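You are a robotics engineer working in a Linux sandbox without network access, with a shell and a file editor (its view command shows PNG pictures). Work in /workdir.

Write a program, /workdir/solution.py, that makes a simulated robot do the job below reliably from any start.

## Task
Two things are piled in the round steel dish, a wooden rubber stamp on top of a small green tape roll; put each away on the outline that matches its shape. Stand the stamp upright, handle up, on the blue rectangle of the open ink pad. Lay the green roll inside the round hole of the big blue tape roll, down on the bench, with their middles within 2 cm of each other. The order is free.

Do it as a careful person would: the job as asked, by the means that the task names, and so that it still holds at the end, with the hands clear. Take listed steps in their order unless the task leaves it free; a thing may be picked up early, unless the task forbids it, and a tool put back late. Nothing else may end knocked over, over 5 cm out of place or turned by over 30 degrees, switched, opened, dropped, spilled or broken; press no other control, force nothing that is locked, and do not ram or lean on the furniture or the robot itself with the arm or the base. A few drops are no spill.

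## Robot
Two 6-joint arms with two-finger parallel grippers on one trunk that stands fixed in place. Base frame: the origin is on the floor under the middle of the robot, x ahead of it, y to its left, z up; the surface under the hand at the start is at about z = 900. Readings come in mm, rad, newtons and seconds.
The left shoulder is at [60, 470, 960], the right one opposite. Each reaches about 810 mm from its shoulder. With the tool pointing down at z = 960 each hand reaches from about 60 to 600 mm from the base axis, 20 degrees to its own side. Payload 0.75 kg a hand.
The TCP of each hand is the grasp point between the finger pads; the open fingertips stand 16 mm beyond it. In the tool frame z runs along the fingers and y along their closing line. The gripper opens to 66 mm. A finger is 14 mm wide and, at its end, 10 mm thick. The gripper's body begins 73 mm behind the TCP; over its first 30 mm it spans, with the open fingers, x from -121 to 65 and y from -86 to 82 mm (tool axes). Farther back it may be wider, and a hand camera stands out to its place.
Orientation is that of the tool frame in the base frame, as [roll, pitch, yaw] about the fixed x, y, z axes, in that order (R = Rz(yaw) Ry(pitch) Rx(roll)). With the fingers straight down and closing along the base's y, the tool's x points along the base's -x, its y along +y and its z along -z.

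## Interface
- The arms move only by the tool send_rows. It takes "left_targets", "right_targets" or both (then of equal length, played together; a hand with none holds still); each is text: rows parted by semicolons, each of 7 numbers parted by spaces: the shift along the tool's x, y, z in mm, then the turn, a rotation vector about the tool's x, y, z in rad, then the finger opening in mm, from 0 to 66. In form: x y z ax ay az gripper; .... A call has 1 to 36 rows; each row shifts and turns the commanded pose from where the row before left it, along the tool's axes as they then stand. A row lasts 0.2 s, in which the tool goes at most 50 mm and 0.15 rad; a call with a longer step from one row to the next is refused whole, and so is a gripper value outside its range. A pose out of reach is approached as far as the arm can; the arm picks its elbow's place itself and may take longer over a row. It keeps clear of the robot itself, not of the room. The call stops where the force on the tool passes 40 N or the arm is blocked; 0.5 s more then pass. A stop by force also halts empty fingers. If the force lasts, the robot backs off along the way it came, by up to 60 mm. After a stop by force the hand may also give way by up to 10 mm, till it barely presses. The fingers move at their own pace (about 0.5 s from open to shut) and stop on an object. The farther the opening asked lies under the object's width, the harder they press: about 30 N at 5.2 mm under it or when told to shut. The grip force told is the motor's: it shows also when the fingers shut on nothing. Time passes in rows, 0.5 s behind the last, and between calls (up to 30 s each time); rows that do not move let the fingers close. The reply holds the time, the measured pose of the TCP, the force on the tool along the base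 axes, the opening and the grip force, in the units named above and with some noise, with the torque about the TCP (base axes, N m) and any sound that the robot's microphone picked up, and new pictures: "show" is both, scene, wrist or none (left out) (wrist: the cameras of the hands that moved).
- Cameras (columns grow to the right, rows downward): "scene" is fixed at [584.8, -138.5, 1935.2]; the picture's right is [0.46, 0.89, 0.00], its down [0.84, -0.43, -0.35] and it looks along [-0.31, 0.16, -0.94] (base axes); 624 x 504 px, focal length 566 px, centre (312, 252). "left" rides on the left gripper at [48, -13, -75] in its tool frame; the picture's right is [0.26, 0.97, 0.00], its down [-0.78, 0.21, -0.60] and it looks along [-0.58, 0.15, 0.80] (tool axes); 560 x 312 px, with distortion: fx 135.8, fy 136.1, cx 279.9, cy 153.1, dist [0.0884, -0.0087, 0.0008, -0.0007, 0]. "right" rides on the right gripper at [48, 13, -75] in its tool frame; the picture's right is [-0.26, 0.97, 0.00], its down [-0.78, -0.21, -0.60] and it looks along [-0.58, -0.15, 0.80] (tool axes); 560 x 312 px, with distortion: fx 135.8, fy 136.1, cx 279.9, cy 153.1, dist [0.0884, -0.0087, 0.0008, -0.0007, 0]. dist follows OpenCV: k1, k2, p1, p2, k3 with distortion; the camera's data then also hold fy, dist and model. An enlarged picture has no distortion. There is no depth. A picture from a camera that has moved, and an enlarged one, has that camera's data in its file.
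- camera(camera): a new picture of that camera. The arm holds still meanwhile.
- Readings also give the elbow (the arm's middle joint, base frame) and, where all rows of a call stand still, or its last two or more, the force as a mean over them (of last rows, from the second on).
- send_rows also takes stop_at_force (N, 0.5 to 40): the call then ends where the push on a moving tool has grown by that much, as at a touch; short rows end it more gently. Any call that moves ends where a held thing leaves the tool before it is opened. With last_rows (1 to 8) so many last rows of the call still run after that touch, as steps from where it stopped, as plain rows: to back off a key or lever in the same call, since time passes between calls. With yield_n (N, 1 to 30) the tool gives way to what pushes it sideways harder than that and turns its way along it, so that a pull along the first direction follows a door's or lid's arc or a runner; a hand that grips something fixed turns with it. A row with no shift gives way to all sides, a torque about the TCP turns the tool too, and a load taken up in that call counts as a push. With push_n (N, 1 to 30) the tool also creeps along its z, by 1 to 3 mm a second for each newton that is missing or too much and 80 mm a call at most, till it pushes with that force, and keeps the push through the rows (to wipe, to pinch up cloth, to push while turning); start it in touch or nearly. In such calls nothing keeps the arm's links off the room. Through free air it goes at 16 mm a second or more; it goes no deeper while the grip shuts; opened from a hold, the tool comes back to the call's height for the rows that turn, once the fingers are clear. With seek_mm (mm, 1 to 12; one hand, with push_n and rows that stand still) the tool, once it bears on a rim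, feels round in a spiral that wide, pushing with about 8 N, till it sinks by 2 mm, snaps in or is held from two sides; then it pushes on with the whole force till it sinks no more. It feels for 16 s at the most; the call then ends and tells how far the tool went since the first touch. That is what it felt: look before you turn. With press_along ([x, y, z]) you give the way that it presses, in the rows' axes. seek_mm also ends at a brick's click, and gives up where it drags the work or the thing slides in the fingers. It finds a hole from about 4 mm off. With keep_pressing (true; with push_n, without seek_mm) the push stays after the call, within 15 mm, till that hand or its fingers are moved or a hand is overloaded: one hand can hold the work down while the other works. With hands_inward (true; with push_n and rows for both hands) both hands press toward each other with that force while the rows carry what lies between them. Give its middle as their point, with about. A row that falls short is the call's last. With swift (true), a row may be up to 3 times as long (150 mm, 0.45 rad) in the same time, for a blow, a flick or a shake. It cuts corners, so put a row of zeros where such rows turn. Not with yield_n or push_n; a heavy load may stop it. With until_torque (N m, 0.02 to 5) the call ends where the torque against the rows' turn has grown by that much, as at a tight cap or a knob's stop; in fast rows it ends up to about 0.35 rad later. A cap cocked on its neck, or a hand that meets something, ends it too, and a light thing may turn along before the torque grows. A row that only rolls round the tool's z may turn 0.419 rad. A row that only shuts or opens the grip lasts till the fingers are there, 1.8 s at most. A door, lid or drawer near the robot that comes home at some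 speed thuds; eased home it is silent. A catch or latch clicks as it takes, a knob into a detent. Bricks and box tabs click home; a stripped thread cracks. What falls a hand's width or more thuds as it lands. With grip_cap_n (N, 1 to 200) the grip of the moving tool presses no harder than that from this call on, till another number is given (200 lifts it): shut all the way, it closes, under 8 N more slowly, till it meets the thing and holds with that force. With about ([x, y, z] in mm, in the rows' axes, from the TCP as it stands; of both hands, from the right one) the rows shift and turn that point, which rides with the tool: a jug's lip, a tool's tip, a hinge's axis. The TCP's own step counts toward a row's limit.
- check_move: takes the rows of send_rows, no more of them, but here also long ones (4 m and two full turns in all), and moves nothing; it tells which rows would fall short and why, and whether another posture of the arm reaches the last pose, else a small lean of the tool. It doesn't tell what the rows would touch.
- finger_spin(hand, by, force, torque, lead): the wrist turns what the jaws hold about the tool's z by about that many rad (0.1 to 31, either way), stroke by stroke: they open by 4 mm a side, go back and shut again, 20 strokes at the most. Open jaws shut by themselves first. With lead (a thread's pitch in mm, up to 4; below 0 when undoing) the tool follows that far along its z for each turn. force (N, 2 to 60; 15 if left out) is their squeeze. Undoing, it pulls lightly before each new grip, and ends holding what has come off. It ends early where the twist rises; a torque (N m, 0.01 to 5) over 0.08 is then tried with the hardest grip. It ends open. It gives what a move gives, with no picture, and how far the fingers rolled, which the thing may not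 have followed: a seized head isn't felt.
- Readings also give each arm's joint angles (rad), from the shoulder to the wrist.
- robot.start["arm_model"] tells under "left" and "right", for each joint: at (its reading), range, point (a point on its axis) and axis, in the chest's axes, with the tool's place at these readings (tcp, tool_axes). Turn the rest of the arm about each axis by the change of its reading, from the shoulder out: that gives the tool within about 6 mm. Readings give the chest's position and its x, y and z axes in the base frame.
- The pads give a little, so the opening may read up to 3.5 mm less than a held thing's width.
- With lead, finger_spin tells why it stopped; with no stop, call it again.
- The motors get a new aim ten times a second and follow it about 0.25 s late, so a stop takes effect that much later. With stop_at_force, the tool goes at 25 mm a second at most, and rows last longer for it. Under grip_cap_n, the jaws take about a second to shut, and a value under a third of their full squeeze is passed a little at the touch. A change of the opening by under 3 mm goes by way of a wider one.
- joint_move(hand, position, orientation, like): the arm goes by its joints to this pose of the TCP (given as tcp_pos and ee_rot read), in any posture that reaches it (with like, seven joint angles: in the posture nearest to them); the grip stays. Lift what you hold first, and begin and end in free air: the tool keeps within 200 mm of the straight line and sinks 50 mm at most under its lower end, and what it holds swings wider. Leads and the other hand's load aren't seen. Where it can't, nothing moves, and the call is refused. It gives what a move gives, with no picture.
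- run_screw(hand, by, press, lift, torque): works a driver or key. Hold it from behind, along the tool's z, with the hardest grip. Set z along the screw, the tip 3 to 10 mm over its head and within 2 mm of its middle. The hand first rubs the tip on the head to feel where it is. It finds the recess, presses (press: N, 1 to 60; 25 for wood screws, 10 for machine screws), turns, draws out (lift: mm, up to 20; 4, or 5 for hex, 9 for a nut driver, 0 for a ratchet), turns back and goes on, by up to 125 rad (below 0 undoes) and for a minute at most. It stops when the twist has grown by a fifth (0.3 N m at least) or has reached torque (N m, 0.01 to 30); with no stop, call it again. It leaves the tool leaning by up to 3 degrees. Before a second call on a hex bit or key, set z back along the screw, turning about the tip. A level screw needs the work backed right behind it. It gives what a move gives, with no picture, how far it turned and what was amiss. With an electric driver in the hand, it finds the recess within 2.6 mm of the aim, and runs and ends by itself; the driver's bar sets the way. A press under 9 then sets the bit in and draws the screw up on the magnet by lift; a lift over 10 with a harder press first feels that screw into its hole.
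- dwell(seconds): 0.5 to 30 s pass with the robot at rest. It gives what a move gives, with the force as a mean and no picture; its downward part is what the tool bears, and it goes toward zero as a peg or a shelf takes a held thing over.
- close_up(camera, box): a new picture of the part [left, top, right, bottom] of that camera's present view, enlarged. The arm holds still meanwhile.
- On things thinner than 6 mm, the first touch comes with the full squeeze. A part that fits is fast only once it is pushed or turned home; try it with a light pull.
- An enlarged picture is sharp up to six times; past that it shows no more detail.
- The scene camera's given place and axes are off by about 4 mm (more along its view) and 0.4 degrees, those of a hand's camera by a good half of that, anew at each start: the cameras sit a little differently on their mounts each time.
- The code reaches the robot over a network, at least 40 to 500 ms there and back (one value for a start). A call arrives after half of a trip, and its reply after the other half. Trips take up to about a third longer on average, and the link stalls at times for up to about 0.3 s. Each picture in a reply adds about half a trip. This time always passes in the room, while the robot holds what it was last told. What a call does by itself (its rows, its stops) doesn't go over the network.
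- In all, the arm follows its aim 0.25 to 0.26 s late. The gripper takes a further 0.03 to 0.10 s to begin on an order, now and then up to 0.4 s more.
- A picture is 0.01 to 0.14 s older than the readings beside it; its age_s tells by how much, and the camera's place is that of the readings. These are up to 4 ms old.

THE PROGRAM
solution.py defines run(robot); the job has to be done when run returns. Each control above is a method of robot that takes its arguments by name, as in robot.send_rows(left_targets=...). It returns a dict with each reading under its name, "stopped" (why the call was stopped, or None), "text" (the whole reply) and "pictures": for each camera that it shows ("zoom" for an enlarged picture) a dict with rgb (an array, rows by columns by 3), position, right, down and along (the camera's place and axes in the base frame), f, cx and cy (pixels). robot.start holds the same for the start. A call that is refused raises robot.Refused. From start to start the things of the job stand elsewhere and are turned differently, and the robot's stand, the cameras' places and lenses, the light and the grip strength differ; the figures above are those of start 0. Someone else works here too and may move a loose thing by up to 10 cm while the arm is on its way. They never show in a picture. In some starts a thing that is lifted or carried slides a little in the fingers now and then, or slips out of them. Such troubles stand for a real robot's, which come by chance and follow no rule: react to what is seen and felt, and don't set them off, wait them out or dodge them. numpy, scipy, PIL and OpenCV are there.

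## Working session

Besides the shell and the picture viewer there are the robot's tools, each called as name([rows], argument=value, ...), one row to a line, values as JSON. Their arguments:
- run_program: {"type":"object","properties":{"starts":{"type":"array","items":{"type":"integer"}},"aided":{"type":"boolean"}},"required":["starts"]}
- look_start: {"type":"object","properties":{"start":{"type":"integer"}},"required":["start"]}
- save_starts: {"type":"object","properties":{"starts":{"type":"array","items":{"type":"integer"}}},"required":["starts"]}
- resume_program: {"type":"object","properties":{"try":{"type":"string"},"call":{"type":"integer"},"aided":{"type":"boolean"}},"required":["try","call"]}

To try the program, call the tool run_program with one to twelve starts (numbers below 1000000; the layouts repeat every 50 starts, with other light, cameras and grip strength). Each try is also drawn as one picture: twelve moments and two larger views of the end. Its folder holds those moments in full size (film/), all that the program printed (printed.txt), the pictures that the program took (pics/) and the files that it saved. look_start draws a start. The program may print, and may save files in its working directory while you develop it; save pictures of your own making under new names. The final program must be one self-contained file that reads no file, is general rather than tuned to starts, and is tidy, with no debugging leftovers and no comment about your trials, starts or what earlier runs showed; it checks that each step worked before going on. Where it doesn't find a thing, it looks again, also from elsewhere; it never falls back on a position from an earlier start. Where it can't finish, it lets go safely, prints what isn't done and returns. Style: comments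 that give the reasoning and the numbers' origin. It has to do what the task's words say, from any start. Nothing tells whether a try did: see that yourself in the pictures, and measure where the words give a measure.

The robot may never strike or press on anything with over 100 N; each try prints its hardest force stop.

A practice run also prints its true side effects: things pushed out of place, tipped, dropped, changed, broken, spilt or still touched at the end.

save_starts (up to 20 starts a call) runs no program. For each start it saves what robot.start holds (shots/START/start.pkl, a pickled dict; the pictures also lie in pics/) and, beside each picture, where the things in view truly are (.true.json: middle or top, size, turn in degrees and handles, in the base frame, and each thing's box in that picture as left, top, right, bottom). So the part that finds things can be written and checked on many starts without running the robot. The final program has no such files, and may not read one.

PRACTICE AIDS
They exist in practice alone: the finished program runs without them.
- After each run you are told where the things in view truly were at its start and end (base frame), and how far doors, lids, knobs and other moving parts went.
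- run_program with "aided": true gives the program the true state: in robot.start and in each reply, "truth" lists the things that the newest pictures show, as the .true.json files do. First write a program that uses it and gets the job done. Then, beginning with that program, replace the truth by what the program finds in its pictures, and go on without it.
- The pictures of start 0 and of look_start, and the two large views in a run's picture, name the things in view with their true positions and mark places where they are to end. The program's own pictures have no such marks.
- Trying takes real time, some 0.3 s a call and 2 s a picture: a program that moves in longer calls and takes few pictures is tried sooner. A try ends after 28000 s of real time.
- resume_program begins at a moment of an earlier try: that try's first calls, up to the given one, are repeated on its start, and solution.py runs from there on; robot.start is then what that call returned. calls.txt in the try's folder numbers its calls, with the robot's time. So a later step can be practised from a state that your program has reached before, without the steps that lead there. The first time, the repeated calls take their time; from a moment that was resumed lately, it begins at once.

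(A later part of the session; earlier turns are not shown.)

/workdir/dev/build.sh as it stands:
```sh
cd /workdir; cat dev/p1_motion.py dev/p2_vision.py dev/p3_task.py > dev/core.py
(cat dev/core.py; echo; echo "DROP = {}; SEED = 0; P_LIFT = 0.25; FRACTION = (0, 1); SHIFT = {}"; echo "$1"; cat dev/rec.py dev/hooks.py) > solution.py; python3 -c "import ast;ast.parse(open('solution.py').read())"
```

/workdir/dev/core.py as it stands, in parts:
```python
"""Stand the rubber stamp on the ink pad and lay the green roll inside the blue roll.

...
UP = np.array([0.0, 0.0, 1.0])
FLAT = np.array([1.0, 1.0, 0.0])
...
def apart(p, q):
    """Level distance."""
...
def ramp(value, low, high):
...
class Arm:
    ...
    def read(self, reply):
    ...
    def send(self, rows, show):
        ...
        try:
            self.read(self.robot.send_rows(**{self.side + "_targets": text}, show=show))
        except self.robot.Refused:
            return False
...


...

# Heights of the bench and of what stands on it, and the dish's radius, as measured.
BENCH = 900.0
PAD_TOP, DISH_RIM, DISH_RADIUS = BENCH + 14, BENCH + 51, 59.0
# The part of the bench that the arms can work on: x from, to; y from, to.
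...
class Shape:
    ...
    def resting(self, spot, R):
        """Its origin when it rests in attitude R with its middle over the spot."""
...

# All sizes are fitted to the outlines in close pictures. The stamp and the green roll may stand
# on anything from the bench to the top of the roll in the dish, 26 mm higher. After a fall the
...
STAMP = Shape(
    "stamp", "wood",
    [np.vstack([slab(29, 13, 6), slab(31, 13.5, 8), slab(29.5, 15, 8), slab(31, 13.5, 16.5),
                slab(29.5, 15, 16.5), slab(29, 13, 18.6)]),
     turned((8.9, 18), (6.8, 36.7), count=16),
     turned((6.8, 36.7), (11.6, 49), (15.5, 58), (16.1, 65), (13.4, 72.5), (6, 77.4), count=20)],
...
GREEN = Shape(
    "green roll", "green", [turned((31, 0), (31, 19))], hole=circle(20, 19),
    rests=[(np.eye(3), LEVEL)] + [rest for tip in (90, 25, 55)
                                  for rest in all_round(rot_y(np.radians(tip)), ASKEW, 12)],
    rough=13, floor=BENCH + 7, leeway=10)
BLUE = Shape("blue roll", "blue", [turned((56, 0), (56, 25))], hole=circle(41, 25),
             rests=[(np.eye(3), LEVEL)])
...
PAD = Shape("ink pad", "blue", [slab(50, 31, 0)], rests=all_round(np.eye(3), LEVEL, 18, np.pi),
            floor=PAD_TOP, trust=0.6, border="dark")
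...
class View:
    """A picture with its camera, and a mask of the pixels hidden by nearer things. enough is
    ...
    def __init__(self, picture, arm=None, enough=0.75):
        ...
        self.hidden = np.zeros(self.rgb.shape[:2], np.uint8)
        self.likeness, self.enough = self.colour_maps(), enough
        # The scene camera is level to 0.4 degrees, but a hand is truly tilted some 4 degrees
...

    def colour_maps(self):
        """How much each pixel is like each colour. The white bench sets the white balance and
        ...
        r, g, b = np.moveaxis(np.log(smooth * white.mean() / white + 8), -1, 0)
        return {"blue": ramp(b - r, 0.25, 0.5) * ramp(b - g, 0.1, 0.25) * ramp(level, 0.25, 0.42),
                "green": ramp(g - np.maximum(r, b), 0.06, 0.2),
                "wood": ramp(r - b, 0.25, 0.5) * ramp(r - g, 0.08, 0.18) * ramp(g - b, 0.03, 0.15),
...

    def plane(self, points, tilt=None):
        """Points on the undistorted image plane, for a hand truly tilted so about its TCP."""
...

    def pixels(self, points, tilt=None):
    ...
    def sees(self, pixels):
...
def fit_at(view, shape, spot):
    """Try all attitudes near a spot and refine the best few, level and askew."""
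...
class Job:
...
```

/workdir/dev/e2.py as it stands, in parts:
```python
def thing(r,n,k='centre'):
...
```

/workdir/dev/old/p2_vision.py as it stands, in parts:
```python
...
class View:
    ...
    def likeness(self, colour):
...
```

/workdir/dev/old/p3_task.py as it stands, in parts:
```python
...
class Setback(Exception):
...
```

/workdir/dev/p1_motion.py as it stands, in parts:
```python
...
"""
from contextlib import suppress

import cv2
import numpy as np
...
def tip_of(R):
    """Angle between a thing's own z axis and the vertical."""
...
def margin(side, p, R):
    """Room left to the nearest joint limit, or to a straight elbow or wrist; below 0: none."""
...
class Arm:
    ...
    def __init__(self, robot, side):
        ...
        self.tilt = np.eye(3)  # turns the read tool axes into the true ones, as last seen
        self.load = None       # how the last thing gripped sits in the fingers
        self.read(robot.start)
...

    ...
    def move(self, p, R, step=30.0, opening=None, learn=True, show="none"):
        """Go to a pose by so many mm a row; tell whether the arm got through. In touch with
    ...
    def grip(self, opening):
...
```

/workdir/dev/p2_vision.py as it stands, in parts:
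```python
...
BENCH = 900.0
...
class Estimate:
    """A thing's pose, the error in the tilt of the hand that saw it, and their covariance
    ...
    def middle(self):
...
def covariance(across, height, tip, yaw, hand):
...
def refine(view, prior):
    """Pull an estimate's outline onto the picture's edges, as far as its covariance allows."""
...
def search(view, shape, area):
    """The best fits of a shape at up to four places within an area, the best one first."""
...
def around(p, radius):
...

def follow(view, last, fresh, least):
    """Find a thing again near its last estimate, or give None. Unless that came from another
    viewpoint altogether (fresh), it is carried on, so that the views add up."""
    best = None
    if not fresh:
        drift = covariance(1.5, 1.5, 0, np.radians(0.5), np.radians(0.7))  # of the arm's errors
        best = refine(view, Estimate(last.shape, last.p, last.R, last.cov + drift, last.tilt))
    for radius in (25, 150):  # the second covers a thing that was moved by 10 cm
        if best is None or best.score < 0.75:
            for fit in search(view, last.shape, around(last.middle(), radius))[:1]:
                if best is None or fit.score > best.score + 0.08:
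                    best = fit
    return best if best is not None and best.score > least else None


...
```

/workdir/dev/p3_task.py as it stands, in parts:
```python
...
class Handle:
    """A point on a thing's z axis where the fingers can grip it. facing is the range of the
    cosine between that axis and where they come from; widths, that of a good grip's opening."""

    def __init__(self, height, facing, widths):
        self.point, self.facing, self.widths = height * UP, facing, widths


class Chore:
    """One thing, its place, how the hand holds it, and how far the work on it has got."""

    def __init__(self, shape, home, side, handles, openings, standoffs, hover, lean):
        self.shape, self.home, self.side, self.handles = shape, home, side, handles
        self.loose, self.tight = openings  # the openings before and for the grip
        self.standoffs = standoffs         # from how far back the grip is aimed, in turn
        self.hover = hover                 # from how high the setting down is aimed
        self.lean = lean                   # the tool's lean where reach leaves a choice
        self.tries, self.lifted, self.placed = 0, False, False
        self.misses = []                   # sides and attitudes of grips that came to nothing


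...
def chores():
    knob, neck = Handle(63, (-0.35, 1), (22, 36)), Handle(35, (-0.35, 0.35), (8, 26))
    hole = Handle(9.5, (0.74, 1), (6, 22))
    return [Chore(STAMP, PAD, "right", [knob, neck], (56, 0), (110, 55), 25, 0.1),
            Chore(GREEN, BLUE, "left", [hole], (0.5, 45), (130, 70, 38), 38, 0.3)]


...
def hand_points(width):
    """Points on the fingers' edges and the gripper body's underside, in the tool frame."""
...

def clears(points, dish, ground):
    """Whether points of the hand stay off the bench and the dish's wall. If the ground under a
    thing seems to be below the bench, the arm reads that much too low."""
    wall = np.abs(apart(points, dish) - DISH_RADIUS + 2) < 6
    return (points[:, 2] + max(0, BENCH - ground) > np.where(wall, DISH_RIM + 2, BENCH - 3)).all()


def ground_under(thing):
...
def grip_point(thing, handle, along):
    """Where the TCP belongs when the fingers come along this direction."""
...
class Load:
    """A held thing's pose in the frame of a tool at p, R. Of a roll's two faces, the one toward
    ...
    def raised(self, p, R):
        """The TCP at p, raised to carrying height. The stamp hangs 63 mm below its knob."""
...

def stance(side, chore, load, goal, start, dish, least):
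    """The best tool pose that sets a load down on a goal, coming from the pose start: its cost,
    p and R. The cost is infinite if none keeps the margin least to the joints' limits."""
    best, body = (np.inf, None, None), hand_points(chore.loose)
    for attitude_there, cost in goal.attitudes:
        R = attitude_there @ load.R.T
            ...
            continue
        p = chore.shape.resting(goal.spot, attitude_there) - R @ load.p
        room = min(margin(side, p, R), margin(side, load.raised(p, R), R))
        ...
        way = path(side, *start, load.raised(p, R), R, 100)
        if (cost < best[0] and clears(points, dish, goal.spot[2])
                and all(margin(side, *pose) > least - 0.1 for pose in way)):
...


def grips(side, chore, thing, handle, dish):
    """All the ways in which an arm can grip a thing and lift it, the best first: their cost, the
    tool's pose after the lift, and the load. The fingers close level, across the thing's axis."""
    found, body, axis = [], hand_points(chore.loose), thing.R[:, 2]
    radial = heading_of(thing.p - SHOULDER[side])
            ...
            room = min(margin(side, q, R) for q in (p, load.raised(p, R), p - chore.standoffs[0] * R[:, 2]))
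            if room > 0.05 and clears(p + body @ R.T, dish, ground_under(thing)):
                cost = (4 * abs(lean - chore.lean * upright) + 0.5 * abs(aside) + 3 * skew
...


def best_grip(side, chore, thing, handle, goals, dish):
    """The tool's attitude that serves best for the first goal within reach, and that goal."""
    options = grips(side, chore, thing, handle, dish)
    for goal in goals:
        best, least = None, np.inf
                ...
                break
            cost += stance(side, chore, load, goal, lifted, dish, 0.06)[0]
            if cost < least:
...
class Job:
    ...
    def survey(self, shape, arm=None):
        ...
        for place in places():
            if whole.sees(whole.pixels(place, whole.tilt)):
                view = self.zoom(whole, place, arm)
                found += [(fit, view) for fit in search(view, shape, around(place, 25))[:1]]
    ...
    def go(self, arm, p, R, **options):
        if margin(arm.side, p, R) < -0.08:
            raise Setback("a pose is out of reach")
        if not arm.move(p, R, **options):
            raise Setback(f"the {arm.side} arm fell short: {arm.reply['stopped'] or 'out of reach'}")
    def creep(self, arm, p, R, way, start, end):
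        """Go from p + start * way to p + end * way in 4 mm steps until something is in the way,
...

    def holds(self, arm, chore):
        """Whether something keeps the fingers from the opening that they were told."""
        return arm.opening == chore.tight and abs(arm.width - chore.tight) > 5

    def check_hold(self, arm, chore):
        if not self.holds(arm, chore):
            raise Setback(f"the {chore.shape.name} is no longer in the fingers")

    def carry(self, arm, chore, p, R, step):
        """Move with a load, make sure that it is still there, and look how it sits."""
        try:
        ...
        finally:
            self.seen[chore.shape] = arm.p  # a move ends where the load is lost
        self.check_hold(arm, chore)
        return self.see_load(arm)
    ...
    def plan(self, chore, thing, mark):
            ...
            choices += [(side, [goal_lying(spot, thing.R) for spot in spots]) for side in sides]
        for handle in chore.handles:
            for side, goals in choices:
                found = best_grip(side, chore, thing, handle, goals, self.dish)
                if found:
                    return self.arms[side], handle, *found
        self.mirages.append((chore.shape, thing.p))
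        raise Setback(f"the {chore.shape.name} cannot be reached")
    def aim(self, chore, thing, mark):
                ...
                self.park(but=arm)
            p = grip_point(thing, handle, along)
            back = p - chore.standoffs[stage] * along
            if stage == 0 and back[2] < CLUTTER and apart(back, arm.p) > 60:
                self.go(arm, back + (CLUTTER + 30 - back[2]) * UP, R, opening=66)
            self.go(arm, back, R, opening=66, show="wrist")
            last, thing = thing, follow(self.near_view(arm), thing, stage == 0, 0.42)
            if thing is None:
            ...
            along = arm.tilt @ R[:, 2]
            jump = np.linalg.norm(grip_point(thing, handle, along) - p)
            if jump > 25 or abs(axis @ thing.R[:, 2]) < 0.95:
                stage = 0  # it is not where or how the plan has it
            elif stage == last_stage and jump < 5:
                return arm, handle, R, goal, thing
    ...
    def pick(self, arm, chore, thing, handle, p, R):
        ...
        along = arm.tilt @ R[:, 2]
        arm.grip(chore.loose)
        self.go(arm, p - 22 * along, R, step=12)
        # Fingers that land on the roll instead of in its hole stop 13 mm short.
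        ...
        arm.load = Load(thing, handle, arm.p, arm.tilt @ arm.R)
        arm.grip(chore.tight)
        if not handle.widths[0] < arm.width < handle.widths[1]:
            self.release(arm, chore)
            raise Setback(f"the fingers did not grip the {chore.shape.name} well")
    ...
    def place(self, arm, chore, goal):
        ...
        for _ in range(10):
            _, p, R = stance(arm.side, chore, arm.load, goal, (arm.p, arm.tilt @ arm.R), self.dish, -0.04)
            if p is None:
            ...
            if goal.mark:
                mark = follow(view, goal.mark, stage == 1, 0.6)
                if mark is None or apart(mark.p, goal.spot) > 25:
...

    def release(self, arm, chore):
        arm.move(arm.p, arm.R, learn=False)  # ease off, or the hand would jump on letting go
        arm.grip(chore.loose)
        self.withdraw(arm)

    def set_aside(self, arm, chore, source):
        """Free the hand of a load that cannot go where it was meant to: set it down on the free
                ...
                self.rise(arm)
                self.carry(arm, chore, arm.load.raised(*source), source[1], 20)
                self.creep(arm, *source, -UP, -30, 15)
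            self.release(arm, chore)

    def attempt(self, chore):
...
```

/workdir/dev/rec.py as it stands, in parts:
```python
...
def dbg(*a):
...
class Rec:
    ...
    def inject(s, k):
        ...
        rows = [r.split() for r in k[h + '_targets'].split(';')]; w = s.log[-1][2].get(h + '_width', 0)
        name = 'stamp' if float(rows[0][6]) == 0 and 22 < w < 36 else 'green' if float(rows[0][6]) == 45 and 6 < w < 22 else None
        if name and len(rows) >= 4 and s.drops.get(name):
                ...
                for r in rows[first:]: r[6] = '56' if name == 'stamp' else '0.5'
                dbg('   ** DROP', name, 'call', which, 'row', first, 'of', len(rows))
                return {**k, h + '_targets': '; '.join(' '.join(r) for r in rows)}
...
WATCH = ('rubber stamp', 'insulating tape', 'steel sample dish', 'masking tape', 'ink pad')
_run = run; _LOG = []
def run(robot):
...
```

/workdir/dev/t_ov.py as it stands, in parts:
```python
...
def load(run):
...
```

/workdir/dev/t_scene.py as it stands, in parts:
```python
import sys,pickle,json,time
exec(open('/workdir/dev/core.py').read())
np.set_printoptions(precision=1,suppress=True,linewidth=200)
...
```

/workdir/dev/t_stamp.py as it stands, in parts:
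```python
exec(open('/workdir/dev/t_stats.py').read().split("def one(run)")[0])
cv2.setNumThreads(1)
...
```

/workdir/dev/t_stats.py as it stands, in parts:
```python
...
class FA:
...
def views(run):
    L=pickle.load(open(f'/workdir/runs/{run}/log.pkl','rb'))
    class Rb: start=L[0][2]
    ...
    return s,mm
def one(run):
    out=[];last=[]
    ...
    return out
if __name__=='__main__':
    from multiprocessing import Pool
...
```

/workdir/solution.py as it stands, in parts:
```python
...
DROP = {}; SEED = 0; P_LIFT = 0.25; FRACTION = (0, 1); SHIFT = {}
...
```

View /workdir/dev/m.png

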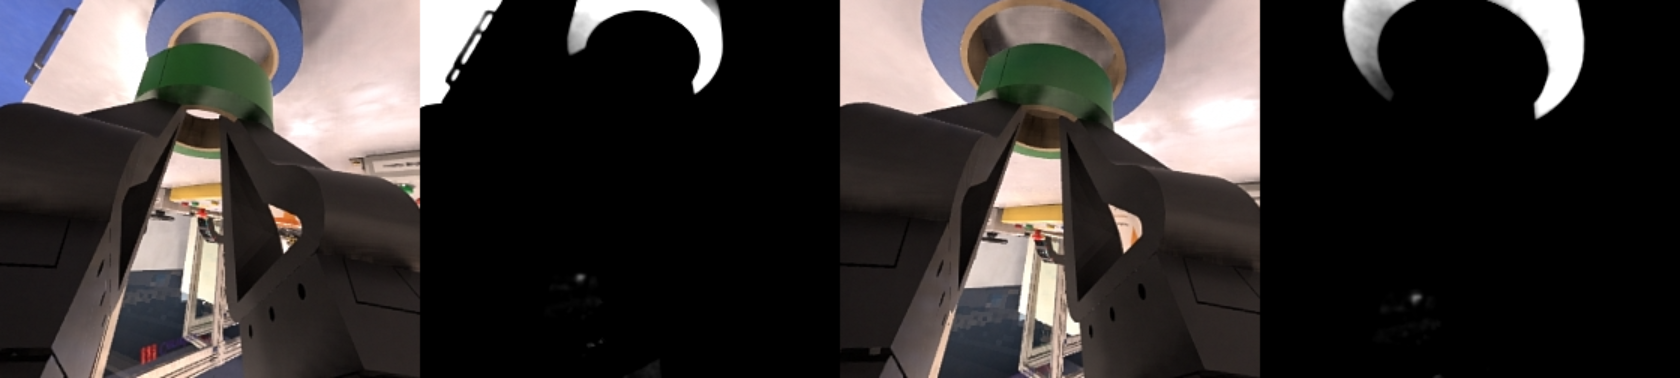

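```bash
cd /workdir; cat > dev/t_b.py <<'E'
exec(open('/workdir/dev/t_stats.py').read().split("def one(run)")[0])
import inspect
src=open('/workdir/dev/core.py').read()
i=src.index('    def colour_maps');j=src.index('    def plane')
import textwrap
base=textwrap.dedent(src[i:j])
V=[base,base.replace('ramp(b - r, 0.25, 0.5) * ramp(b - g, 0.1, 0.25)','ramp(b - r, 0.18, 0.38) * ramp(b - g, 0.07, 0.18)').replace('0.06, 0.2)','0.04, 0.14)'),base.replace('ramp(b - r, 0.25, 0.5) * ramp(b - g, 0.1, 0.25)','ramp(b - r, 0.12, 0.3) * ramp(b - g, 0.05, 0.14)').replace('0.06, 0.2)','0.02, 0.1)')]
FN=[]
for s in V:
    d=dict(globals());exec(s,d);FN.append(d['colour_maps'])
def one(run):
    L=pickle.load(open(f'/workdir/runs/{run}/log.pkl','rb'));out=[];tr={}
    class Rb: start=L[0][2]
    j=Job(Rb)
    for i,(c,k,o) in enumerate(L):
        for t in o.get('truth') or []:
            for n,(tn,key) in NAME.items():
                if t['name']==tn and key in t: tr[n]=np.array(t[key])
        for cam,pic in (o.get('pictures') or {}).items():
            if cam=='scene' or c=='start': continue
            if cam=='zoom':
                if k['camera']!='scene': continue
                v=View(pic);todo=[sh for sh in (PAD,BLUE,GREEN) if sh.name in tr and np.abs(v.pixels(tr[sh.name])-v.size/2).max()<80 and not (sh is GREEN and apart(tr['stamp'],tr['green roll'])<30)];kind='zoom'
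            elif c=='send_rows':
                a=FA(cam,o,j.arms[cam].mount);v=View(pic,a,.45);kind='wrist'
                if a.width<60:
                    v.hidden|=cv2.dilate(np.uint8(v.likeness['green' if cam=='left' else 'wood']>.3),np.ones((5,5)))
                    todo=[sh for sh in (PAD,BLUE) if sh.name in tr and apart(tr[sh.name],a.p)<70]
                else: todo=[GREEN] if cam=='left' else []
            else: continue
            for sh in todo:
                sc=[]
                for f in FN:
                    v.likeness=f(v);sc.append(fit_at(v,sh,tr[sh.name]*FLAT+sh.floor*UP).score)
                out.append((sh.name,kind,run,i,sc))
    return out
if __name__=='__main__':
    from multiprocessing import Pool
    cv2.setNumThreads(1);np.set_printoptions(precision=2)
    R=sum(Pool(2).map(one,[r.split('/')[-1] for r in glob.glob('/workdir/runs/01[23]_*')],1),[])
    for key in sorted({r[:2] for r in R}):
        S=np.array([r[4] for r in R if r[:2]==key]);print(key,len(S),*[np.percentile(S[:,k],[0,10,50]) for k in range(3)])
E
time OMP_NUM_THREADS=1 python3 dev/t_b.py; python3 -c "
import pickle;d=pickle.load(open('/workdir/shots/0/start.pkl','rb'));m=d['arm_model']['left'];print([j['range'] for j in (m['joints'] if isinstance(m,dict) else m)])"
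```

```text
('blue roll', 'wrist') 36 [0.37 0.56 0.76] [0.57 0.71 0.84] [0.66 0.73 0.87]
('blue roll', 'zoom') 25 [0.89 0.91 0.99] [0.89 0.91 0.99] [0.89 0.91 0.99]
('green roll', 'wrist') 39 [0.6  0.69 0.82] [0.71 0.75 0.85] [0.71 0.74 0.82]
('green roll', 'zoom') 29 [0.48 0.5  0.77] [0.49 0.5  0.81] [0.49 0.5  0.8 ]
('ink pad', 'wrist') 28 [0.34 0.73 0.92] [0.34 0.72 0.92] [0.33 0.72 0.92]
('ink pad', 'zoom') 41 [0.63 0.68 0.97] [0.64 0.67 0.97] [0.64 0.67 0.97]
real	1m11.280s
user	2m5.884s
sys	0m1.709s
Traceback (most recent call last):
  File "<string>", line 2, in <module>
    import pickle;d=pickle.load(open('/workdir/shots/0/start.pkl','rb'));m=d['arm_model']['left'];print([j['range'] for j in (m['joints'] if isinstance(m,dict) else m)])
                                                                                                                              ~^^^^^^^^^^
KeyError: 'joints'
```

```bash
cd /workdir; python3 -c "
import pickle;d=pickle.load(open('/workdir/shots/0/start.pkl','rb'));m=d['arm_model']['left'];print(m.get('range') or m)" | cut -c1-600
python3 - <<'E'
def rep(a,b):
    global s
    assert s.count(a)==1,(a,s.count(a)); s=s.replace(a,b)
p='/workdir/dev/p2_vision.py';s=open(p).read()
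rep('ramp(b - r, 0.25, 0.5) * ramp(b - g, 0.1, 0.25)','ramp(b - r, 0.15, 0.35) * ramp(b - g, 0.06, 0.16)')
rep('0.06, 0.2)','0.04, 0.14)')
rep('''def follow(view, last, fresh, least):
    """Find a thing again near its last estimate, or give None. Unless that came from another
    viewpoint altogether (fresh), it is carried on, so that the views add up."""
    best = None
    if not fresh:
        drift = covariance(1.5, 1.5, 0, np.radians(0.5), np.radians(0.7))  # of the arm's errors
        best = refine(view, Estimate(last.shape, last.p, last.R, last.cov + drift, last.tilt))
    for radius in (25, 150):  # the second covers a thing that was moved by 10 cm
        if best is None or best.score < 0.75:
            for fit in search(view, last.shape, around(last.middle(), radius))[:1]:
                if best is None or fit.score > best.score + 0.08:
                    best = fit
    return best if best is not None and best.score > least else None
''','''def follow(view, last, fresh):
    """Find a thing again near its last estimate, or give None. Unless that came from another
    viewpoint altogether (fresh), it is carried on, so that the views add up. The farther afield
    a fit is, the better it has to be; the widest search covers a thing moved by 10 cm."""
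    fits = []
    if not fresh:
        drift = covariance(1.5, 1.5, 0, np.radians(0.5), np.radians(0.7))  # of the arm's errors
        fit = refine(view, Estimate(last.shape, last.p, last.R, last.cov + drift, last.tilt))
        fits.append((fit.score + 0.08, fit))
    for radius, handicap in ((25, 0), (150, 0.1)):
        if all(fit.score < 0.75 for _, fit in fits):
            found = search(view, last.shape, around(last.middle(), radius))
            fits += [(fit.score - handicap, fit) for fit in found]
    merit, best = max(fits, key=lambda pair: pair[0], default=(0, None))
    return best if merit > 0.45 else None
''')
open(p,'w').write(s)
p='/workdir/dev/p3_task.py';s=open(p).read()
rep('stage == 0, 0.42)','stage == 0)')
rep('stage == 1, 0.6)','stage == 1)')
rep('''        if margin(arm.side, p, R) < -0.08:
            raise Setback("a pose is out of reach")
''','')
rep('''                self.carry(arm, chore, arm.load.raised(*source), source[1], 20)
                self.creep(arm, *source, -UP, -30, 15)
''','''                self.carry(arm, chore, arm.load.raised(*source), source[1], 20)
            with suppress(Setback):  # down until it touches, wherever the hand has got to
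                self.creep(arm, arm.p, arm.R, -UP, 0, arm.p[2] - BENCH)
''')
open(p,'w').write(s)
E
```

```text
[[-3.05433, 3.05433], [-1.81514, 1.22173], [0.0, 0.0], [0.03491, 3.10669], [-3.05433, 3.05433], [-1.8326, 2.19911], [-3.05433, 3.05433]]
```

```bash
cd /workdir; python3 - <<'E'
def rep(a,b):
    global s
    assert s.count(a)==1,(a,s.count(a)); s=s.replace(a,b)
p='/workdir/dev/p3_task.py';s=open(p).read()
rep('''            jump = np.linalg.norm(grip_point(thing, handle, along) - p)
            if jump > 25 or abs(axis @ thing.R[:, 2]) < 0.95:
''','''            jump = np.linalg.norm(grip_point(thing, handle, along) - p)
            room = margin(arm.side, Load(thing, handle, p, R).raised(grip_point(thing, handle, along), R), R)
            if jump > 25 or room < 0 or abs(axis @ thing.R[:, 2]) < 0.95:
''')
rep('''            p = grip_point(thing, handle, along)
            back = p - chore.standoffs[stage] * along
''','''            expected = grip_point(thing, handle, along)
            back = expected - chore.standoffs[stage] * along
''')
rep('''            jump = np.linalg.norm(grip_point(thing, handle, along) - p)
            room = margin(arm.side, Load(thing, handle, p, R).raised(grip_point(thing, handle, along), R), R)
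''','''            p = grip_point(thing, handle, along)
            jump = np.linalg.norm(p - expected)
            room = margin(arm.side, Load(thing, handle, p, R).raised(p, R), R)
''')
open(p,'w').write(s)
E
sh dev/build.sh "DROP={'stamp':1,'green':1}; SEED=1; P_LIFT=.25; FRACTION=(0,1)"
cat > dev/s <<'E'
#!/bin/sh
# s RUN: key events only
/workdir/dev/v $1 1 1000 | grep -E "DROP|plan|!!|is_home|creep|set_aside|locate (stamp|green)|Traceback|Error" | sed -E 's/ E \[.*\]//; s/ ax -?[0-9]+//; s/^ > //' | cut -c1-110
E
chmod +x dev/s
```

```text
(no output)
```

run_program(starts=[9,17,27,28], aided=true)

```text
start 9: the program ran to its end; ended at 174 s after 116 calls; force stops 0; side effects: none; picture: runs/014_start9/film.png
truly, at the start (base frame, mm): rubber stamp middle [410.0, -55.0, 965.0], turned -90.0 degrees; ink pad top [500.0, -224.0, 914.0], turned 71.0 degrees; insulating tape middle [410.0, -55.0, 916.0], turned -90.0 degrees; white front bench middle [640.0, 185.0, 885.0], turned -90.0 degrees; steel sample dish middle [410.0, -55.0, 925.0], turned -90.0 degrees; ink pad middle [466.0, -212.0, 908.0], turned 71.0 degrees; masking tape middle [428.0, 266.0, 912.0], turned -90.0 degrees; cup lid middle [610.0, -255.0, 1004.0], turned -85.0 degrees; plastic cup middle [610.0, -255.0, 953.0], turned -85.0 degrees; plastic cup middle [635.0, 165.0, 953.0], turned -105.0 degrees
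truly, at the end (base frame, mm): rubber stamp middle [501.0, -221.0, 953.0], turned -108.0 degrees; insulating tape middle [429.0, 267.0, 909.0], turned -66.0 degrees; white front bench middle [640.0, 185.0, 885.0], turned -90.0 degrees; masking tape middle [428.0, 266.0, 912.0], turned -90.0 degrees; ink pad middle [466.0, -212.0, 908.0], turned 71.0 degrees; plastic cup middle [605.0, -350.0, 953.0], turned -65.0 degrees; cup lid middle [610.0, -255.0, 1004.0], turned -85.0 degrees
truly, parts that move: green belt on key slides from 0 (shut) to 3 (open) mm: -0 at the start, -0 to -0 on the way, -0 at the end; yellow reset key slides from 0 (shut) to 3 (open) mm: -0 at the start, -0 to -0 on the way, -0 at the end; red belt off key slides from 0 (shut) to 3 (open) mm: -0 at the start, -0 to -0 on the way, -0 at the end; blue find part key slides from 0 (shut) to 3 (open) mm: -0 at the start, -0 to -0 on the way, -0 at the end; black forward key slides from 0 (shut) to 3 (open) mm: -0 at the start, -0 to -0 on the way, -0 at the end; red emergency stop button slides from 0 (shut) to 6 (open) mm: 0 at the start, 0 to 0 on the way, 0 at the end; feed handwheel turns from 0 (shut) to 360 (open) degrees: -0 at the start, -0 to -0 on the way, -0 at the end; green test key slides from 0 (shut) to 3 (open) mm: -0 at the start, -0 to -0 on the way, -0 at the end
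Setback: the stamp is no longer in the fingers.
Setback: the green roll is no longer in the fingers.
Done: the stamp stands on the ink pad and the green roll lies in the blue roll.

start 17: the program ran to its end; ended at 173 s after 118 calls; force stops 0; side effects: none; picture: runs/014_start17/film.png
truly, at the start (base frame, mm): rubber stamp middle [463.0, -50.0, 965.0], turned -90.0 degrees; ink pad top [334.0, -298.0, 914.0], turned -160.0 degrees; insulating tape middle [463.0, -50.0, 916.0], turned -90.0 degrees; white front bench middle [640.0, 135.0, 885.0], turned -90.0 degrees; masking tape middle [364.0, 277.0, 912.0], turned -90.0 degrees; ink pad middle [347.0, -332.0, 908.0], turned -160.0 degrees; steel sample dish middle [463.0, -50.0, 925.0], turned -90.0 degrees; cup lid middle [610.0, -305.0, 1004.0], turned -85.0 degrees; plastic cup middle [610.0, -305.0, 953.0], turned -85.0 degrees
truly, at the end (base frame, mm): rubber stamp middle [334.0, -298.0, 953.0], turned -160.0 degrees; ink pad top [335.0, -298.0, 914.0], turned -160.0 degrees; insulating tape middle [368.0, 279.0, 909.0], turned -41.0 degrees; white front bench middle [640.0, 135.0, 885.0], turned -90.0 degrees; ink pad middle [347.0, -332.0, 908.0], turned -160.0 degrees; masking tape middle [364.0, 277.0, 912.0], turned -90.0 degrees; plastic cup middle [605.0, -400.0, 953.0], turned -65.0 degrees; cup lid middle [610.0, -305.0, 1004.0], turned -85.0 degrees; plastic cup middle [610.0, -305.0, 953.0], turned -85.0 degrees
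truly, parts that move: yellow reset key slides from 0 (shut) to 3 (open) mm: -0 at the start, -0 to -0 on the way, -0 at the end; blue find part key slides from 0 (shut) to 3 (open) mm: -0 at the start, -0 to -0 on the way, -0 at the end; black forward key slides from 0 (shut) to 3 (open) mm: -0 at the start, -0 to -0 on the way, -0 at the end; red belt off key slides from 0 (shut) to 3 (open) mm: -0 at the start, -0 to -0 on the way, -0 at the end; white back key slides from 0 (shut) to 3 (open) mm: -0 at the start, -0 to -0 on the way, -0 at the end; red main switch turns from -90 (shut) to 0 (open) degrees: 0 at the start, 0 to 0 on the way, 0 at the end; red emergency stop button slides from 0 (shut) to 6 (open) mm: 0 at the start, 0 to 0 on the way, 0 at the end; black mode switch turns from 0 (shut) to 60 (open) degrees: 0 at the start, 0 to 0 on the way, 0 at the end
Setback: the stamp is no longer in the fingers.
Setback: the green roll is no longer in the fingers.
Done: the stamp stands on the ink pad and the green roll lies in the blue roll.

start 27: the program ran to its end; ended at 189 s after 119 calls; force stops 0; side effects: none; picture: runs/014_start27/film.png
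truly, at the start (base frame, mm): rubber stamp middle [411.0, 50.0, 965.0], turned -90.0 degrees; ink pad top [279.0, -245.0, 914.0], turned -104.0 degrees; insulating tape middle [411.0, 50.0, 916.0], turned -90.0 degrees; white front bench middle [590.0, 235.0, 885.0], turned -90.0 degrees; steel sample dish middle [411.0, 50.0, 925.0], turned -90.0 degrees; ink pad middle [314.0, -254.0, 908.0], turned -104.0 degrees; cup lid middle [560.0, -205.0, 1004.0], turned -85.0 degrees; plastic cup middle [560.0, -205.0, 953.0], turned -85.0 degrees; plastic cup middle [555.0, -300.0, 953.0], turned -65.0 degrees; masking tape middle [507.0, 323.0, 912.0], turned -90.0 degrees; plastic cup middle [636.0, 270.0, 953.0], turned -105.0 degrees
truly, at the end (base frame, mm): rubber stamp middle [281.0, -241.0, 953.0], turned -103.0 degrees; ink pad top [279.0, -245.0, 914.0], turned -104.0 degrees; insulating tape middle [507.0, 323.0, 909.0], turned 85.0 degrees; white front bench middle [590.0, 235.0, 885.0], turned -90.0 degrees; ink pad middle [314.0, -254.0, 908.0], turned -104.0 degrees; masking tape middle [507.0, 323.0, 912.0], turned -90.0 degrees; plastic cup middle [555.0, -300.0, 953.0], turned -65.0 degrees; cup lid middle [560.0, -205.0, 1004.0], turned -85.0 degrees; green test key middle [630.0, 450.0, 947.0], slid to -0.0 (shut 0.0, open 3.0); plastic cup middle [560.0, -205.0, 953.0], turned -85.0 degrees
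truly, parts that move: green test key slides from 0 (shut) to 3 (open) mm: -0 at the start, -0 to -0 on the way, -0 at the end; yellow reset key slides from 0 (shut) to 3 (open) mm: -0 at the start, -0 to -0 on the way, -0 at the end; green belt on key slides from 0 (shut) to 3 (open) mm: -0 at the start, -0 to -0 on the way, -0 at the end; blue find part key slides from 0 (shut) to 3 (open) mm: -0 at the start, -0 to -0 on the way, -0 at the end; red belt off key slides from 0 (shut) to 3 (open) mm: -0 at the start, -0 to -0 on the way, -0 at the end; black forward key slides from 0 (shut) to 3 (open) mm: -0 at the start, -0 to -0 on the way, -0 at the end; white back key slides from 0 (shut) to 3 (open) mm: -0 at the start, -0 to -0 on the way, -0 at the end; red main switch turns from -90 (shut) to 0 (open) degrees: 0 at the start, 0 to 0 on the way, 0 at the end
Setback: the stamp is no longer in the fingers.
Setback: the green roll is no longer in the fingers.
Done: the stamp stands on the ink pad and the green roll lies in the blue roll.

start 28: the program ran to its end; ended at 831 s after 348 calls; force stops 0; side effects: none; picture: runs/014_start28/film.png
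truly, at the start (base frame, mm): rubber stamp middle [360.0, 41.0, 965.0], turned -90.0 degrees; ink pad top [378.0, -227.0, 914.0], turned 172.0 degrees; insulating tape middle [360.0, 41.0, 916.0], turned -90.0 degrees; white front bench middle [590.0, 185.0, 885.0], turned -90.0 degrees; steel sample dish middle [360.0, 41.0, 925.0], turned -90.0 degrees; ink pad middle [373.0, -263.0, 908.0], turned 172.0 degrees; masking tape middle [422.0, 374.0, 912.0], turned -90.0 degrees; plastic cup middle [585.0, 261.0, 953.0], turned -105.0 degrees; cup lid middle [560.0, -255.0, 1004.0], turned -85.0 degrees; plastic cup middle [560.0, -255.0, 953.0], turned -85.0 degrees; plastic cup middle [555.0, -350.0, 953.0], turned -65.0 degrees; green test key middle [630.0, 400.0, 947.0], slid to -0.0 (shut 0.0, open 3.0); cracked cup middle [670.0, 341.0, 953.0], turned -85.0 degrees
truly, at the end (base frame, mm): rubber stamp middle [380.0, -225.0, 953.0], turned -7.0 degrees; ink pad top [378.0, -227.0, 914.0], turned 172.0 degrees; insulating tape middle [426.0, 373.0, 909.0], turned -19.0 degrees; white front bench middle [590.0, 185.0, 885.0], turned -90.0 degrees; masking tape middle [422.0, 374.0, 912.0], turned -90.0 degrees; ink pad middle [373.0, -263.0, 908.0], turned 172.0 degrees; plastic cup middle [555.0, -350.0, 953.0], turned -65.0 degrees; cup lid middle [560.0, -255.0, 1004.0], turned -85.0 degrees; plastic cup middle [560.0, -255.0, 953.0], turned -85.0 degrees; plastic cup middle [585.0, 261.0, 953.0], turned -105.0 degrees; green test key middle [630.0, 400.0, 947.0], slid to -0.0 (shut 0.0, open 3.0)
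truly, parts that move: green test key slides from 0 (shut) to 3 (open) mm: -0 at the start, -0 to -0 on the way, -0 at the end; blue find part key slides from 0 (shut) to 3 (open) mm: -0 at the start, -0 to -0 on the way, -0 at the end; yellow reset key slides from 0 (shut) to 3 (open) mm: -0 at the start, -0 to -0 on the way, -0 at the end; black forward key slides from 0 (shut) to 3 (open) mm: -0 at the start, -0 to -0 on the way, -0 at the end; white back key slides from 0 (shut) to 3 (open) mm: -0 at the start, -0 to -0 on the way, -0 at the end; green belt on key slides from 0 (shut) to 3 (open) mm: -0 at the start, -0 to -0 on the way, -0 at the end; red belt off key slides from 0 (shut) to 3 (open) mm: -0 at the start, -0 to -0 on the way, -0 at the end; feed handwheel turns from 0 (shut) to 360 (open) degrees: -0 at the start, -0 to -0 on the way, -0 at the end
Setback: the stamp is no longer in the fingers.
Setback: the fingers did not get down to the stamp.
Setback: the fingers did not grip the stamp well.
Setback: the stamp cannot be reached.
Setback: the green roll is no longer in the fingers.
Done: the stamp stands on the ink pad and the green roll lies in the blue roll.
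```

```bash
cd /workdir; dev/v 014_start28 8 120 "see_load" | grep -v "ink pad\|insulating\|masking" | sed -E 's/ E \[.*\]//; s/^ > //' | cut -c1-120 | head -75
```

```text
survey stamp scene [347 43 900]:0.95/0
locate stamp p [347.9 44. 900.3] yaw 90 tip 0.3 ax -152 s 0.95
follow stamp p [366.8 34.4 919.3] yaw 86 tip 0.3 ax 0 s 0.96
follow stamp p [367. 35.3 919. ] yaw 87 tip 0 ax -43 s 0.95
follow stamp p [366.5 34.7 919.8] yaw 87 tip 0 ax -38 s 0.93
creep 1.2
 TRUE rubber stamp [363, 40, 1020] -90 1
 ** DROP stamp call 1 row 2 of 14
 TRUE steel sample dish [360, 40, 925] -90 0
 TRUE rubber stamp [327, 25, 956] -94 63
 !! place the stamp is no longer in the fingers
 !! attempt the stamp is no longer in the fingers
survey stamp scene [355 27 927]:0.81/62 [355 27 927]:0.82/62
survey stamp right [683 63 923]:0.29/56 [686 67 922]:0.06/54 [ 664 -168 927]:0.18/59 [683 65 923]:0.28/56
survey stamp scene [355 27 927]:0.81/62 [355 27 926]:0.82/62
survey stamp right [690 54 930]:0.16/77 [672 2 923]:0.25/57 [ 657 -168 926]:0.16/60 [ 661 -194 946]:0.22/74
survey stamp scene [355 27 926]:0.81/62 [355 27 926]:0.82/62
survey stamp right [365 10 933]:0.67/61 [641 287 946]:0.42/104 [667 84 922]:0.14/54 [651 474 915]:0.00/0
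survey stamp scene [355 27 926]:0.82/62 [355 27 926]:0.81/62
survey stamp right [ 601 -376 931]:0.31/34 [344 71 923]:0.43/68 [ 579 -340 918]:0.31/0 [ 689 -135 942]:0.11/76
survey stamp scene [355 27 926]:0.81/62 [355 27 927]:0.82/62
survey stamp left [786 231 922]:0.42/53 [ 704 -127 921]:0.15/58 [743 237 934]:0.34/59
survey stamp scene [355 27 926]:0.81/62 [355 27 926]:0.82/62
survey stamp left [ 629 -481 948]:0.56/95 [ 626 -474 949]:0.56/95 [373 15 933]:0.56/64 [ 619 -471 947]:0.55/95
survey stamp scene [355 27 926]:0.80/62 [355 27 926]:0.81/62 [ 529 -364 914]:0.20/0
survey stamp left [643 272 953]:0.40/116 [375 23 915]:0.58/66 [371 23 918]:0.60/65 [370 22 919]:0.59/66
survey stamp scene [355 27 927]:0.81/62 [355 26 926]:0.82/62
locate stamp p [355.4 27.1 926.9] yaw -93 tip 61.6 ax 175 s 0.82
plan left h63 lean 10 toward 4 nose 4 -> [300. -95. 900.] upright
follow stamp p [369.4 16.1 935. ] yaw -94 tip 63.8 ax 176 s 0.70
follow stamp p [364.5 15.5 932.4] yaw -95 tip 62.3 ax 176 s 0.87
 TRUE rubber stamp [327, 25, 956] -94 64
 TRUE steel sample dish [360, 40, 926] -90 1
creep -10.1
 !! attempt the fingers did not get down to the stamp
 TRUE steel sample dish [360, 39, 925] -90 0
 TRUE rubber stamp [328, 25, 956] -95 63
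survey stamp scene [355 26 926]:0.81/62 [355 26 926]:0.81/62 [355 26 926]:0.81/62 [ 523 -382 921]:0.18/27
locate stamp p [355.9 26.5 926.7] yaw -93 tip 61.7 ax 175 s 0.81
plan left h63 lean 10 toward 4 nose 4 -> [300. -95. 900.] upright
follow stamp p [363.9 15.8 931.4] yaw -95 tip 61.2 ax 176 s 0.73
follow stamp p [363.6 14.9 932.6] yaw -95 tip 61.8 ax 175 s 0.87
 TRUE steel sample dish [363, 37, 934] -90 16
 TRUE rubber stamp [324, 22, 954] -94 79
creep -4.1
 TRUE steel sample dish [387, 43, 925] -80 0
 TRUE rubber stamp [388, 43, 941] -90 90
 !! attempt the fingers did not grip the stamp well
survey stamp scene [421 48 931]:0.84/90 [418 46 918]:0.73/63 [418 45 917]:0.74/63
locate stamp p [421.4 48.5 931.4] yaw -90 tip 89.7 ax -180 s 0.84
 !! plan the stamp cannot be reached
 !! attempt the stamp cannot be reached
survey stamp scene [418 45 918]:0.74/63 [418 45 918]:0.74/63 [418 45 918]:0.74/63
survey stamp right [433 28 935]:0.69/89 [433 28 935]:0.70/89 [641 322 923]:0.40/58 [643 335 945]:0.31/94
survey stamp scene [418 46 919]:0.74/63 [418 46 919]:0.73/63 [418 45 918]:0.73/63
survey stamp right [671 39 925]:0.25/57 [661 -31 924]:0.23/57 [669 -29 924]:0.21/56 [ 662 -195 945]:0.20/74
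survey stamp scene [418 46 919]:0.73/63 [418 45 918]:0.73/63 [ 524 -392 910]:0.20/24 [418 45 918]:0.74/63
survey stamp right [433 28 934]:0.67/89 [433 28 935]:0.70/89 [641 321 922]:0.38/57 [727 442 922]:0.23/57
survey stamp scene [418 46 919]:0.73/63 [418 45 918]:0.74/63 [ 530 -364 914]:0.16/0 [421 48 932]:0.72/90
survey stamp right [450 50 936]:0.56/92 [445 72 933]:0.51/92 [ 575 -340 919]:0.33/0 [ 580 -340 917]:0.32/0
survey stamp scene [418 46 919]:0.74/63 [418 46 919]:0.73/63 [418 46 918]:0.74/63
survey stamp left [635 278 948]:0.37/110 [716 247 941]:0.37/74 [648 239 942]:0.38/102
survey stamp scene [418 45 918]:0.73/63 [418 46 919]:0.73/63 [ 530 -364 914]:0.17/0 [418 46 918]:0.73/63
survey stamp left [429 37 933]:0.75/90 [428 37 934]:0.73/89 [ 577 -402 950]:0.40/111 [ 572 -396 950]:0.40/108 [649 287 9
survey stamp scene [418 46 918]:0.73/63 [418 45 918]:0.74/63 [418 45 918]:0.73/63
survey stamp left [417 66 932]:0.65/96 [609 266 957]:0.55/110 [420 63 935]:0.60/96 [610 266 956]:0.51/110 [784 356 920]:
survey stamp scene [418 46 918]:0.74/63 [418 45 918]:0.73/63 [418 46 920]:0.73/62
locate stamp p [429.7 37.4 933.8] yaw -89 tip 89.9 ax -179 s 0.75
plan right h63 lean 30 toward 14 nose -166 -> [305. -85. 900.] upright
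follow stamp p [427.1 27.4 923.6] yaw -93 tip 85 ax 177 s 0.74
follow stamp p [435. 26.7 933.5] yaw -94 tip 89 ax 176 s 0.81
follow stamp p [434.7 26.9 934.2] yaw -94 tip 89 ax 176 s 0.80
 TRUE steel sample dish [387, 43, 925] -81 0
creep -1.2
 TRUE rubber stamp [301, -69, 939] 64 2
```

```bash
cd /workdir; python3 - <<'E'
def rep(a,b,n=1):
    global s
    assert s.count(a)==n,(a,s.count(a)); s=s.replace(a,b)
p='/workdir/dev/p3_task.py';s=open(p).read()
rep('''    cosine between that axis and where they come from; widths, that of a good grip's opening."""

    def __init__(self, height, facing, widths):
        self.point, self.facing, self.widths = height * UP, facing, widths
''','''    cosine between that axis and where they come from. They come with the opening loose, are
    told the opening tight, and then read within widths if the grip is good."""

    def __init__(self, height, facing, loose, tight, widths):
        self.point, self.facing = height * UP, facing
        self.loose, self.tight, self.widths = loose, tight, widths
''')
rep('handles, openings, standoffs, hover, lean):','handles, standoffs, hover, lean):')
rep('''        self.loose, self.tight = openings  # the openings before and for the grip
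        self.standoffs = standoffs         # from how far back the grip is aimed, in turn
        self.hover = hover                 # from how high the setting down is aimed
        self.lean = lean                   # the tool's lean where reach leaves a choice
        self.tries, self.lifted, self.placed = 0, False, False
        self.misses = []                   # sides and attitudes of grips that came to nothing
''','''        self.standoffs = standoffs  # from how far back the grip is aimed, in turn
        self.hover = hover          # from how high the setting down is aimed
        self.lean = lean            # the tool's lean where reach leaves a choice
        self.misses = []            # sides and attitudes of grips that came to nothing
        self.tries, self.lifted, self.placed = 0, False, False
''')
rep('''    knob, neck = Handle(63, (-0.35, 1), (22, 36)), Handle(35, (-0.35, 0.35), (8, 26))
    hole = Handle(9.5, (0.74, 1), (6, 22))
    return [Chore(STAMP, PAD, "right", [knob, neck], (56, 0), (110, 55), 25, 0.1),
            Chore(GREEN, BLUE, "left", [hole], (0.5, 45), (130, 70, 38), 38, 0.3)]
''','''    knob = Handle(63, (-0.35, 1), loose=56, tight=0, widths=(22, 36))
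    neck = Handle(35, (-0.35, 0.35), loose=34, tight=0, widths=(8, 26))
    hole = Handle(9.5, (0.74, 1), loose=0.5, tight=45, widths=(6, 22))
    return [Chore(STAMP, PAD, "right", [knob, neck], standoffs=(110, 55), hover=25, lean=0.1),
            Chore(GREEN, BLUE, "left", [hole], standoffs=(130, 70, 38), hover=38, lean=0.3)]
''')
rep('''def clears(points, dish, ground):
    """Whether points of the hand stay off the bench and the dish's wall. If the ground under a
    thing seems to be below the bench, the arm reads that much too low."""
    wall = np.abs(apart(points, dish) - DISH_RADIUS + 2) < 6
''','''def clears(points, dish, berth, ground):
    """Whether points of the hand stay off the bench, and by a berth off the dish's wall. If the
    ground under a thing seems to be below the bench, the arm reads that much too low."""
    wall = np.abs(apart(points, dish) - DISH_RADIUS) < berth
''')
rep('def stance(side, chore, load, goal,','def stance(side, load, goal,')
rep('hand_points(chore.loose)\n    for attitude_there','hand_points(load.handle.loose)\n    for attitude_there')
rep('chore.shape.resting(goal.spot, attitude_there)','load.shape.resting(goal.spot, attitude_there)')
rep('clears(points, dish, goal.spot[2])','clears(points, dish, 6, goal.spot[2])')
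rep('def grips(side, chore, thing, handle, dish):','def grips(side, chore, thing, handle, dish, berth):')
rep('hand_points(chore.loose), thing.R','hand_points(handle.loose), thing.R')
rep('dish, ground_under(thing))','dish, berth, ground_under(thing))')
rep('''def best_grip(side, chore, thing, handle, goals, dish):
    """The tool's attitude that serves best for the first goal within reach, and that goal."""
    options = grips(side, chore, thing, handle, dish)
''','''def best_grip(side, options, goals, dish):
    """The tool's attitude that serves best for the first goal within reach, and that goal."""
''')
rep('stance(side, chore, load, goal, lifted','stance(side, load, goal, lifted')
rep('stance(arm.side, chore, arm.load,','stance(arm.side, arm.load,')
rep('''        for handle in chore.handles:
            for side, goals in choices:
                found = best_grip(side, chore, thing, handle, goals, self.dish)
                if found:
                    return self.arms[side], handle, *found
''','''        # Seen from a fallen thing, the dish's place is only good to 14 mm. If there is no room
        # for that, brushing its wall at a creep is better than giving up.
        for berth in (6,) if tip_of(thing.R) < 0.3 else (14, 6, 0):
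            for handle, (side, goals) in product(chore.handles, choices):
                found = best_grip(side, grips(side, chore, thing, handle, self.dish, berth), goals, self.dish)
                if found:
                    return self.arms[side], handle, *found
''')
rep('''            if whole.sees(whole.pixels(place, whole.tilt)):
''','''            checked = any(apart(place, fit.middle()) < 15 for fit, _ in found)
            if not checked and whole.sees(whole.pixels(place, whole.tilt)):
''')
rep('''    def holds(self, arm, chore):
        """Whether something keeps the fingers from the opening that they were told."""
        return arm.opening == chore.tight and abs(arm.width - chore.tight) > 5

    def check_hold(self, arm, chore):
        if not self.holds(arm, chore):
            raise Setback(f"the {chore.shape.name} is no longer in the fingers")

    def carry(self, arm, chore, p, R, step):
''','''    def holds(self, arm):
        """Whether a load keeps the fingers from the opening that they were told."""
        return arm.load is not None and abs(arm.width - arm.opening) > 5

    def check_hold(self, arm):
        if not self.holds(arm):
            raise Setback("what was held is no longer in the fingers")

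    def carry(self, arm, p, R, step):
''')
rep('self.seen[chore.shape] = arm.p  #','self.seen[arm.load.shape] = arm.p  #')
s=s.replace('self.check_hold(arm, chore)','self.check_hold(arm)').replace('self.holds(arm, chore)','self.holds(arm)').replace('self.carry(arm, chore, ','self.carry(arm, ').replace('self.release(arm, chore)','self.release(arm)')
rep('''        arm.grip(chore.loose)
        self.go(arm, p - 22''','''        arm.grip(handle.loose)
        self.go(arm, p - 22''')
rep('arm.grip(chore.tight)','arm.grip(handle.tight)')
rep('''    def release(self, arm, chore):
        arm.move(arm.p, arm.R, learn=False)  # ease off, or the hand would jump on letting go
        arm.grip(chore.loose)
''','''    def release(self, arm):
        arm.move(arm.p, arm.R, learn=False)  # ease off, or the hand would jump on letting go
        arm.grip(arm.load.handle.loose)
        arm.load = None
''')
rep('''            if self.holds(arm):
                self.set_aside(arm, chore, source)
''','''            if self.holds(arm):
                self.set_aside(arm, chore, source)
            arm.load = None
''')
open(p,'w').write(s)
p='/workdir/dev/p1_motion.py';s=open(p).read()
rep('from contextlib import suppress\n','from contextlib import suppress\nfrom itertools import product\n')
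rep("# how the last thing gripped sits in the fingers","# how the thing that it has gripped sits in the fingers")
open(p,'w').write(s)
p='/workdir/dev/p2_vision.py';s=open(p).read()
rep("and the dish's radius, as measured.","and the radius of the dish's wall, as measured.")
rep("BENCH + 51, 59.0","BENCH + 51, 57.0")
open(p,'w').write(s)
p='/workdir/dev/rec.py';s=open(p).read()
rep("22 < w < 36","8 < w < 36")
rep("                dbg('   ** DROP'","                _DROPPED.append(f)\n                dbg('   ** DROP'")
rep("_run = run;","_DROPPED = []\n_run = run;")
open(p,'w').write(s)
open('/workdir/dev/hooks.py','a').write('''
_carry = Job.carry
def _c(self, arm, *a):
    p0, shape = arm.p, arm.load.shape
    try: return _carry(self, arm, *a)
    finally:
        if _DROPPED: self.seen[shape] = p0 + min(1, _DROPPED.pop() + .1) * (arm.p - p0)
Job.carry = _c
''')
E
sh dev/build.sh "DROP={'stamp':1,'green':1}; SEED=1; P_LIFT=.1; FRACTION=(0,.3)"; sed -i 's/DROP|plan/DROP|TRUE steel|plan/' dev/s; awk 'length>110' dev/core.py
```

```text
(no output)
```

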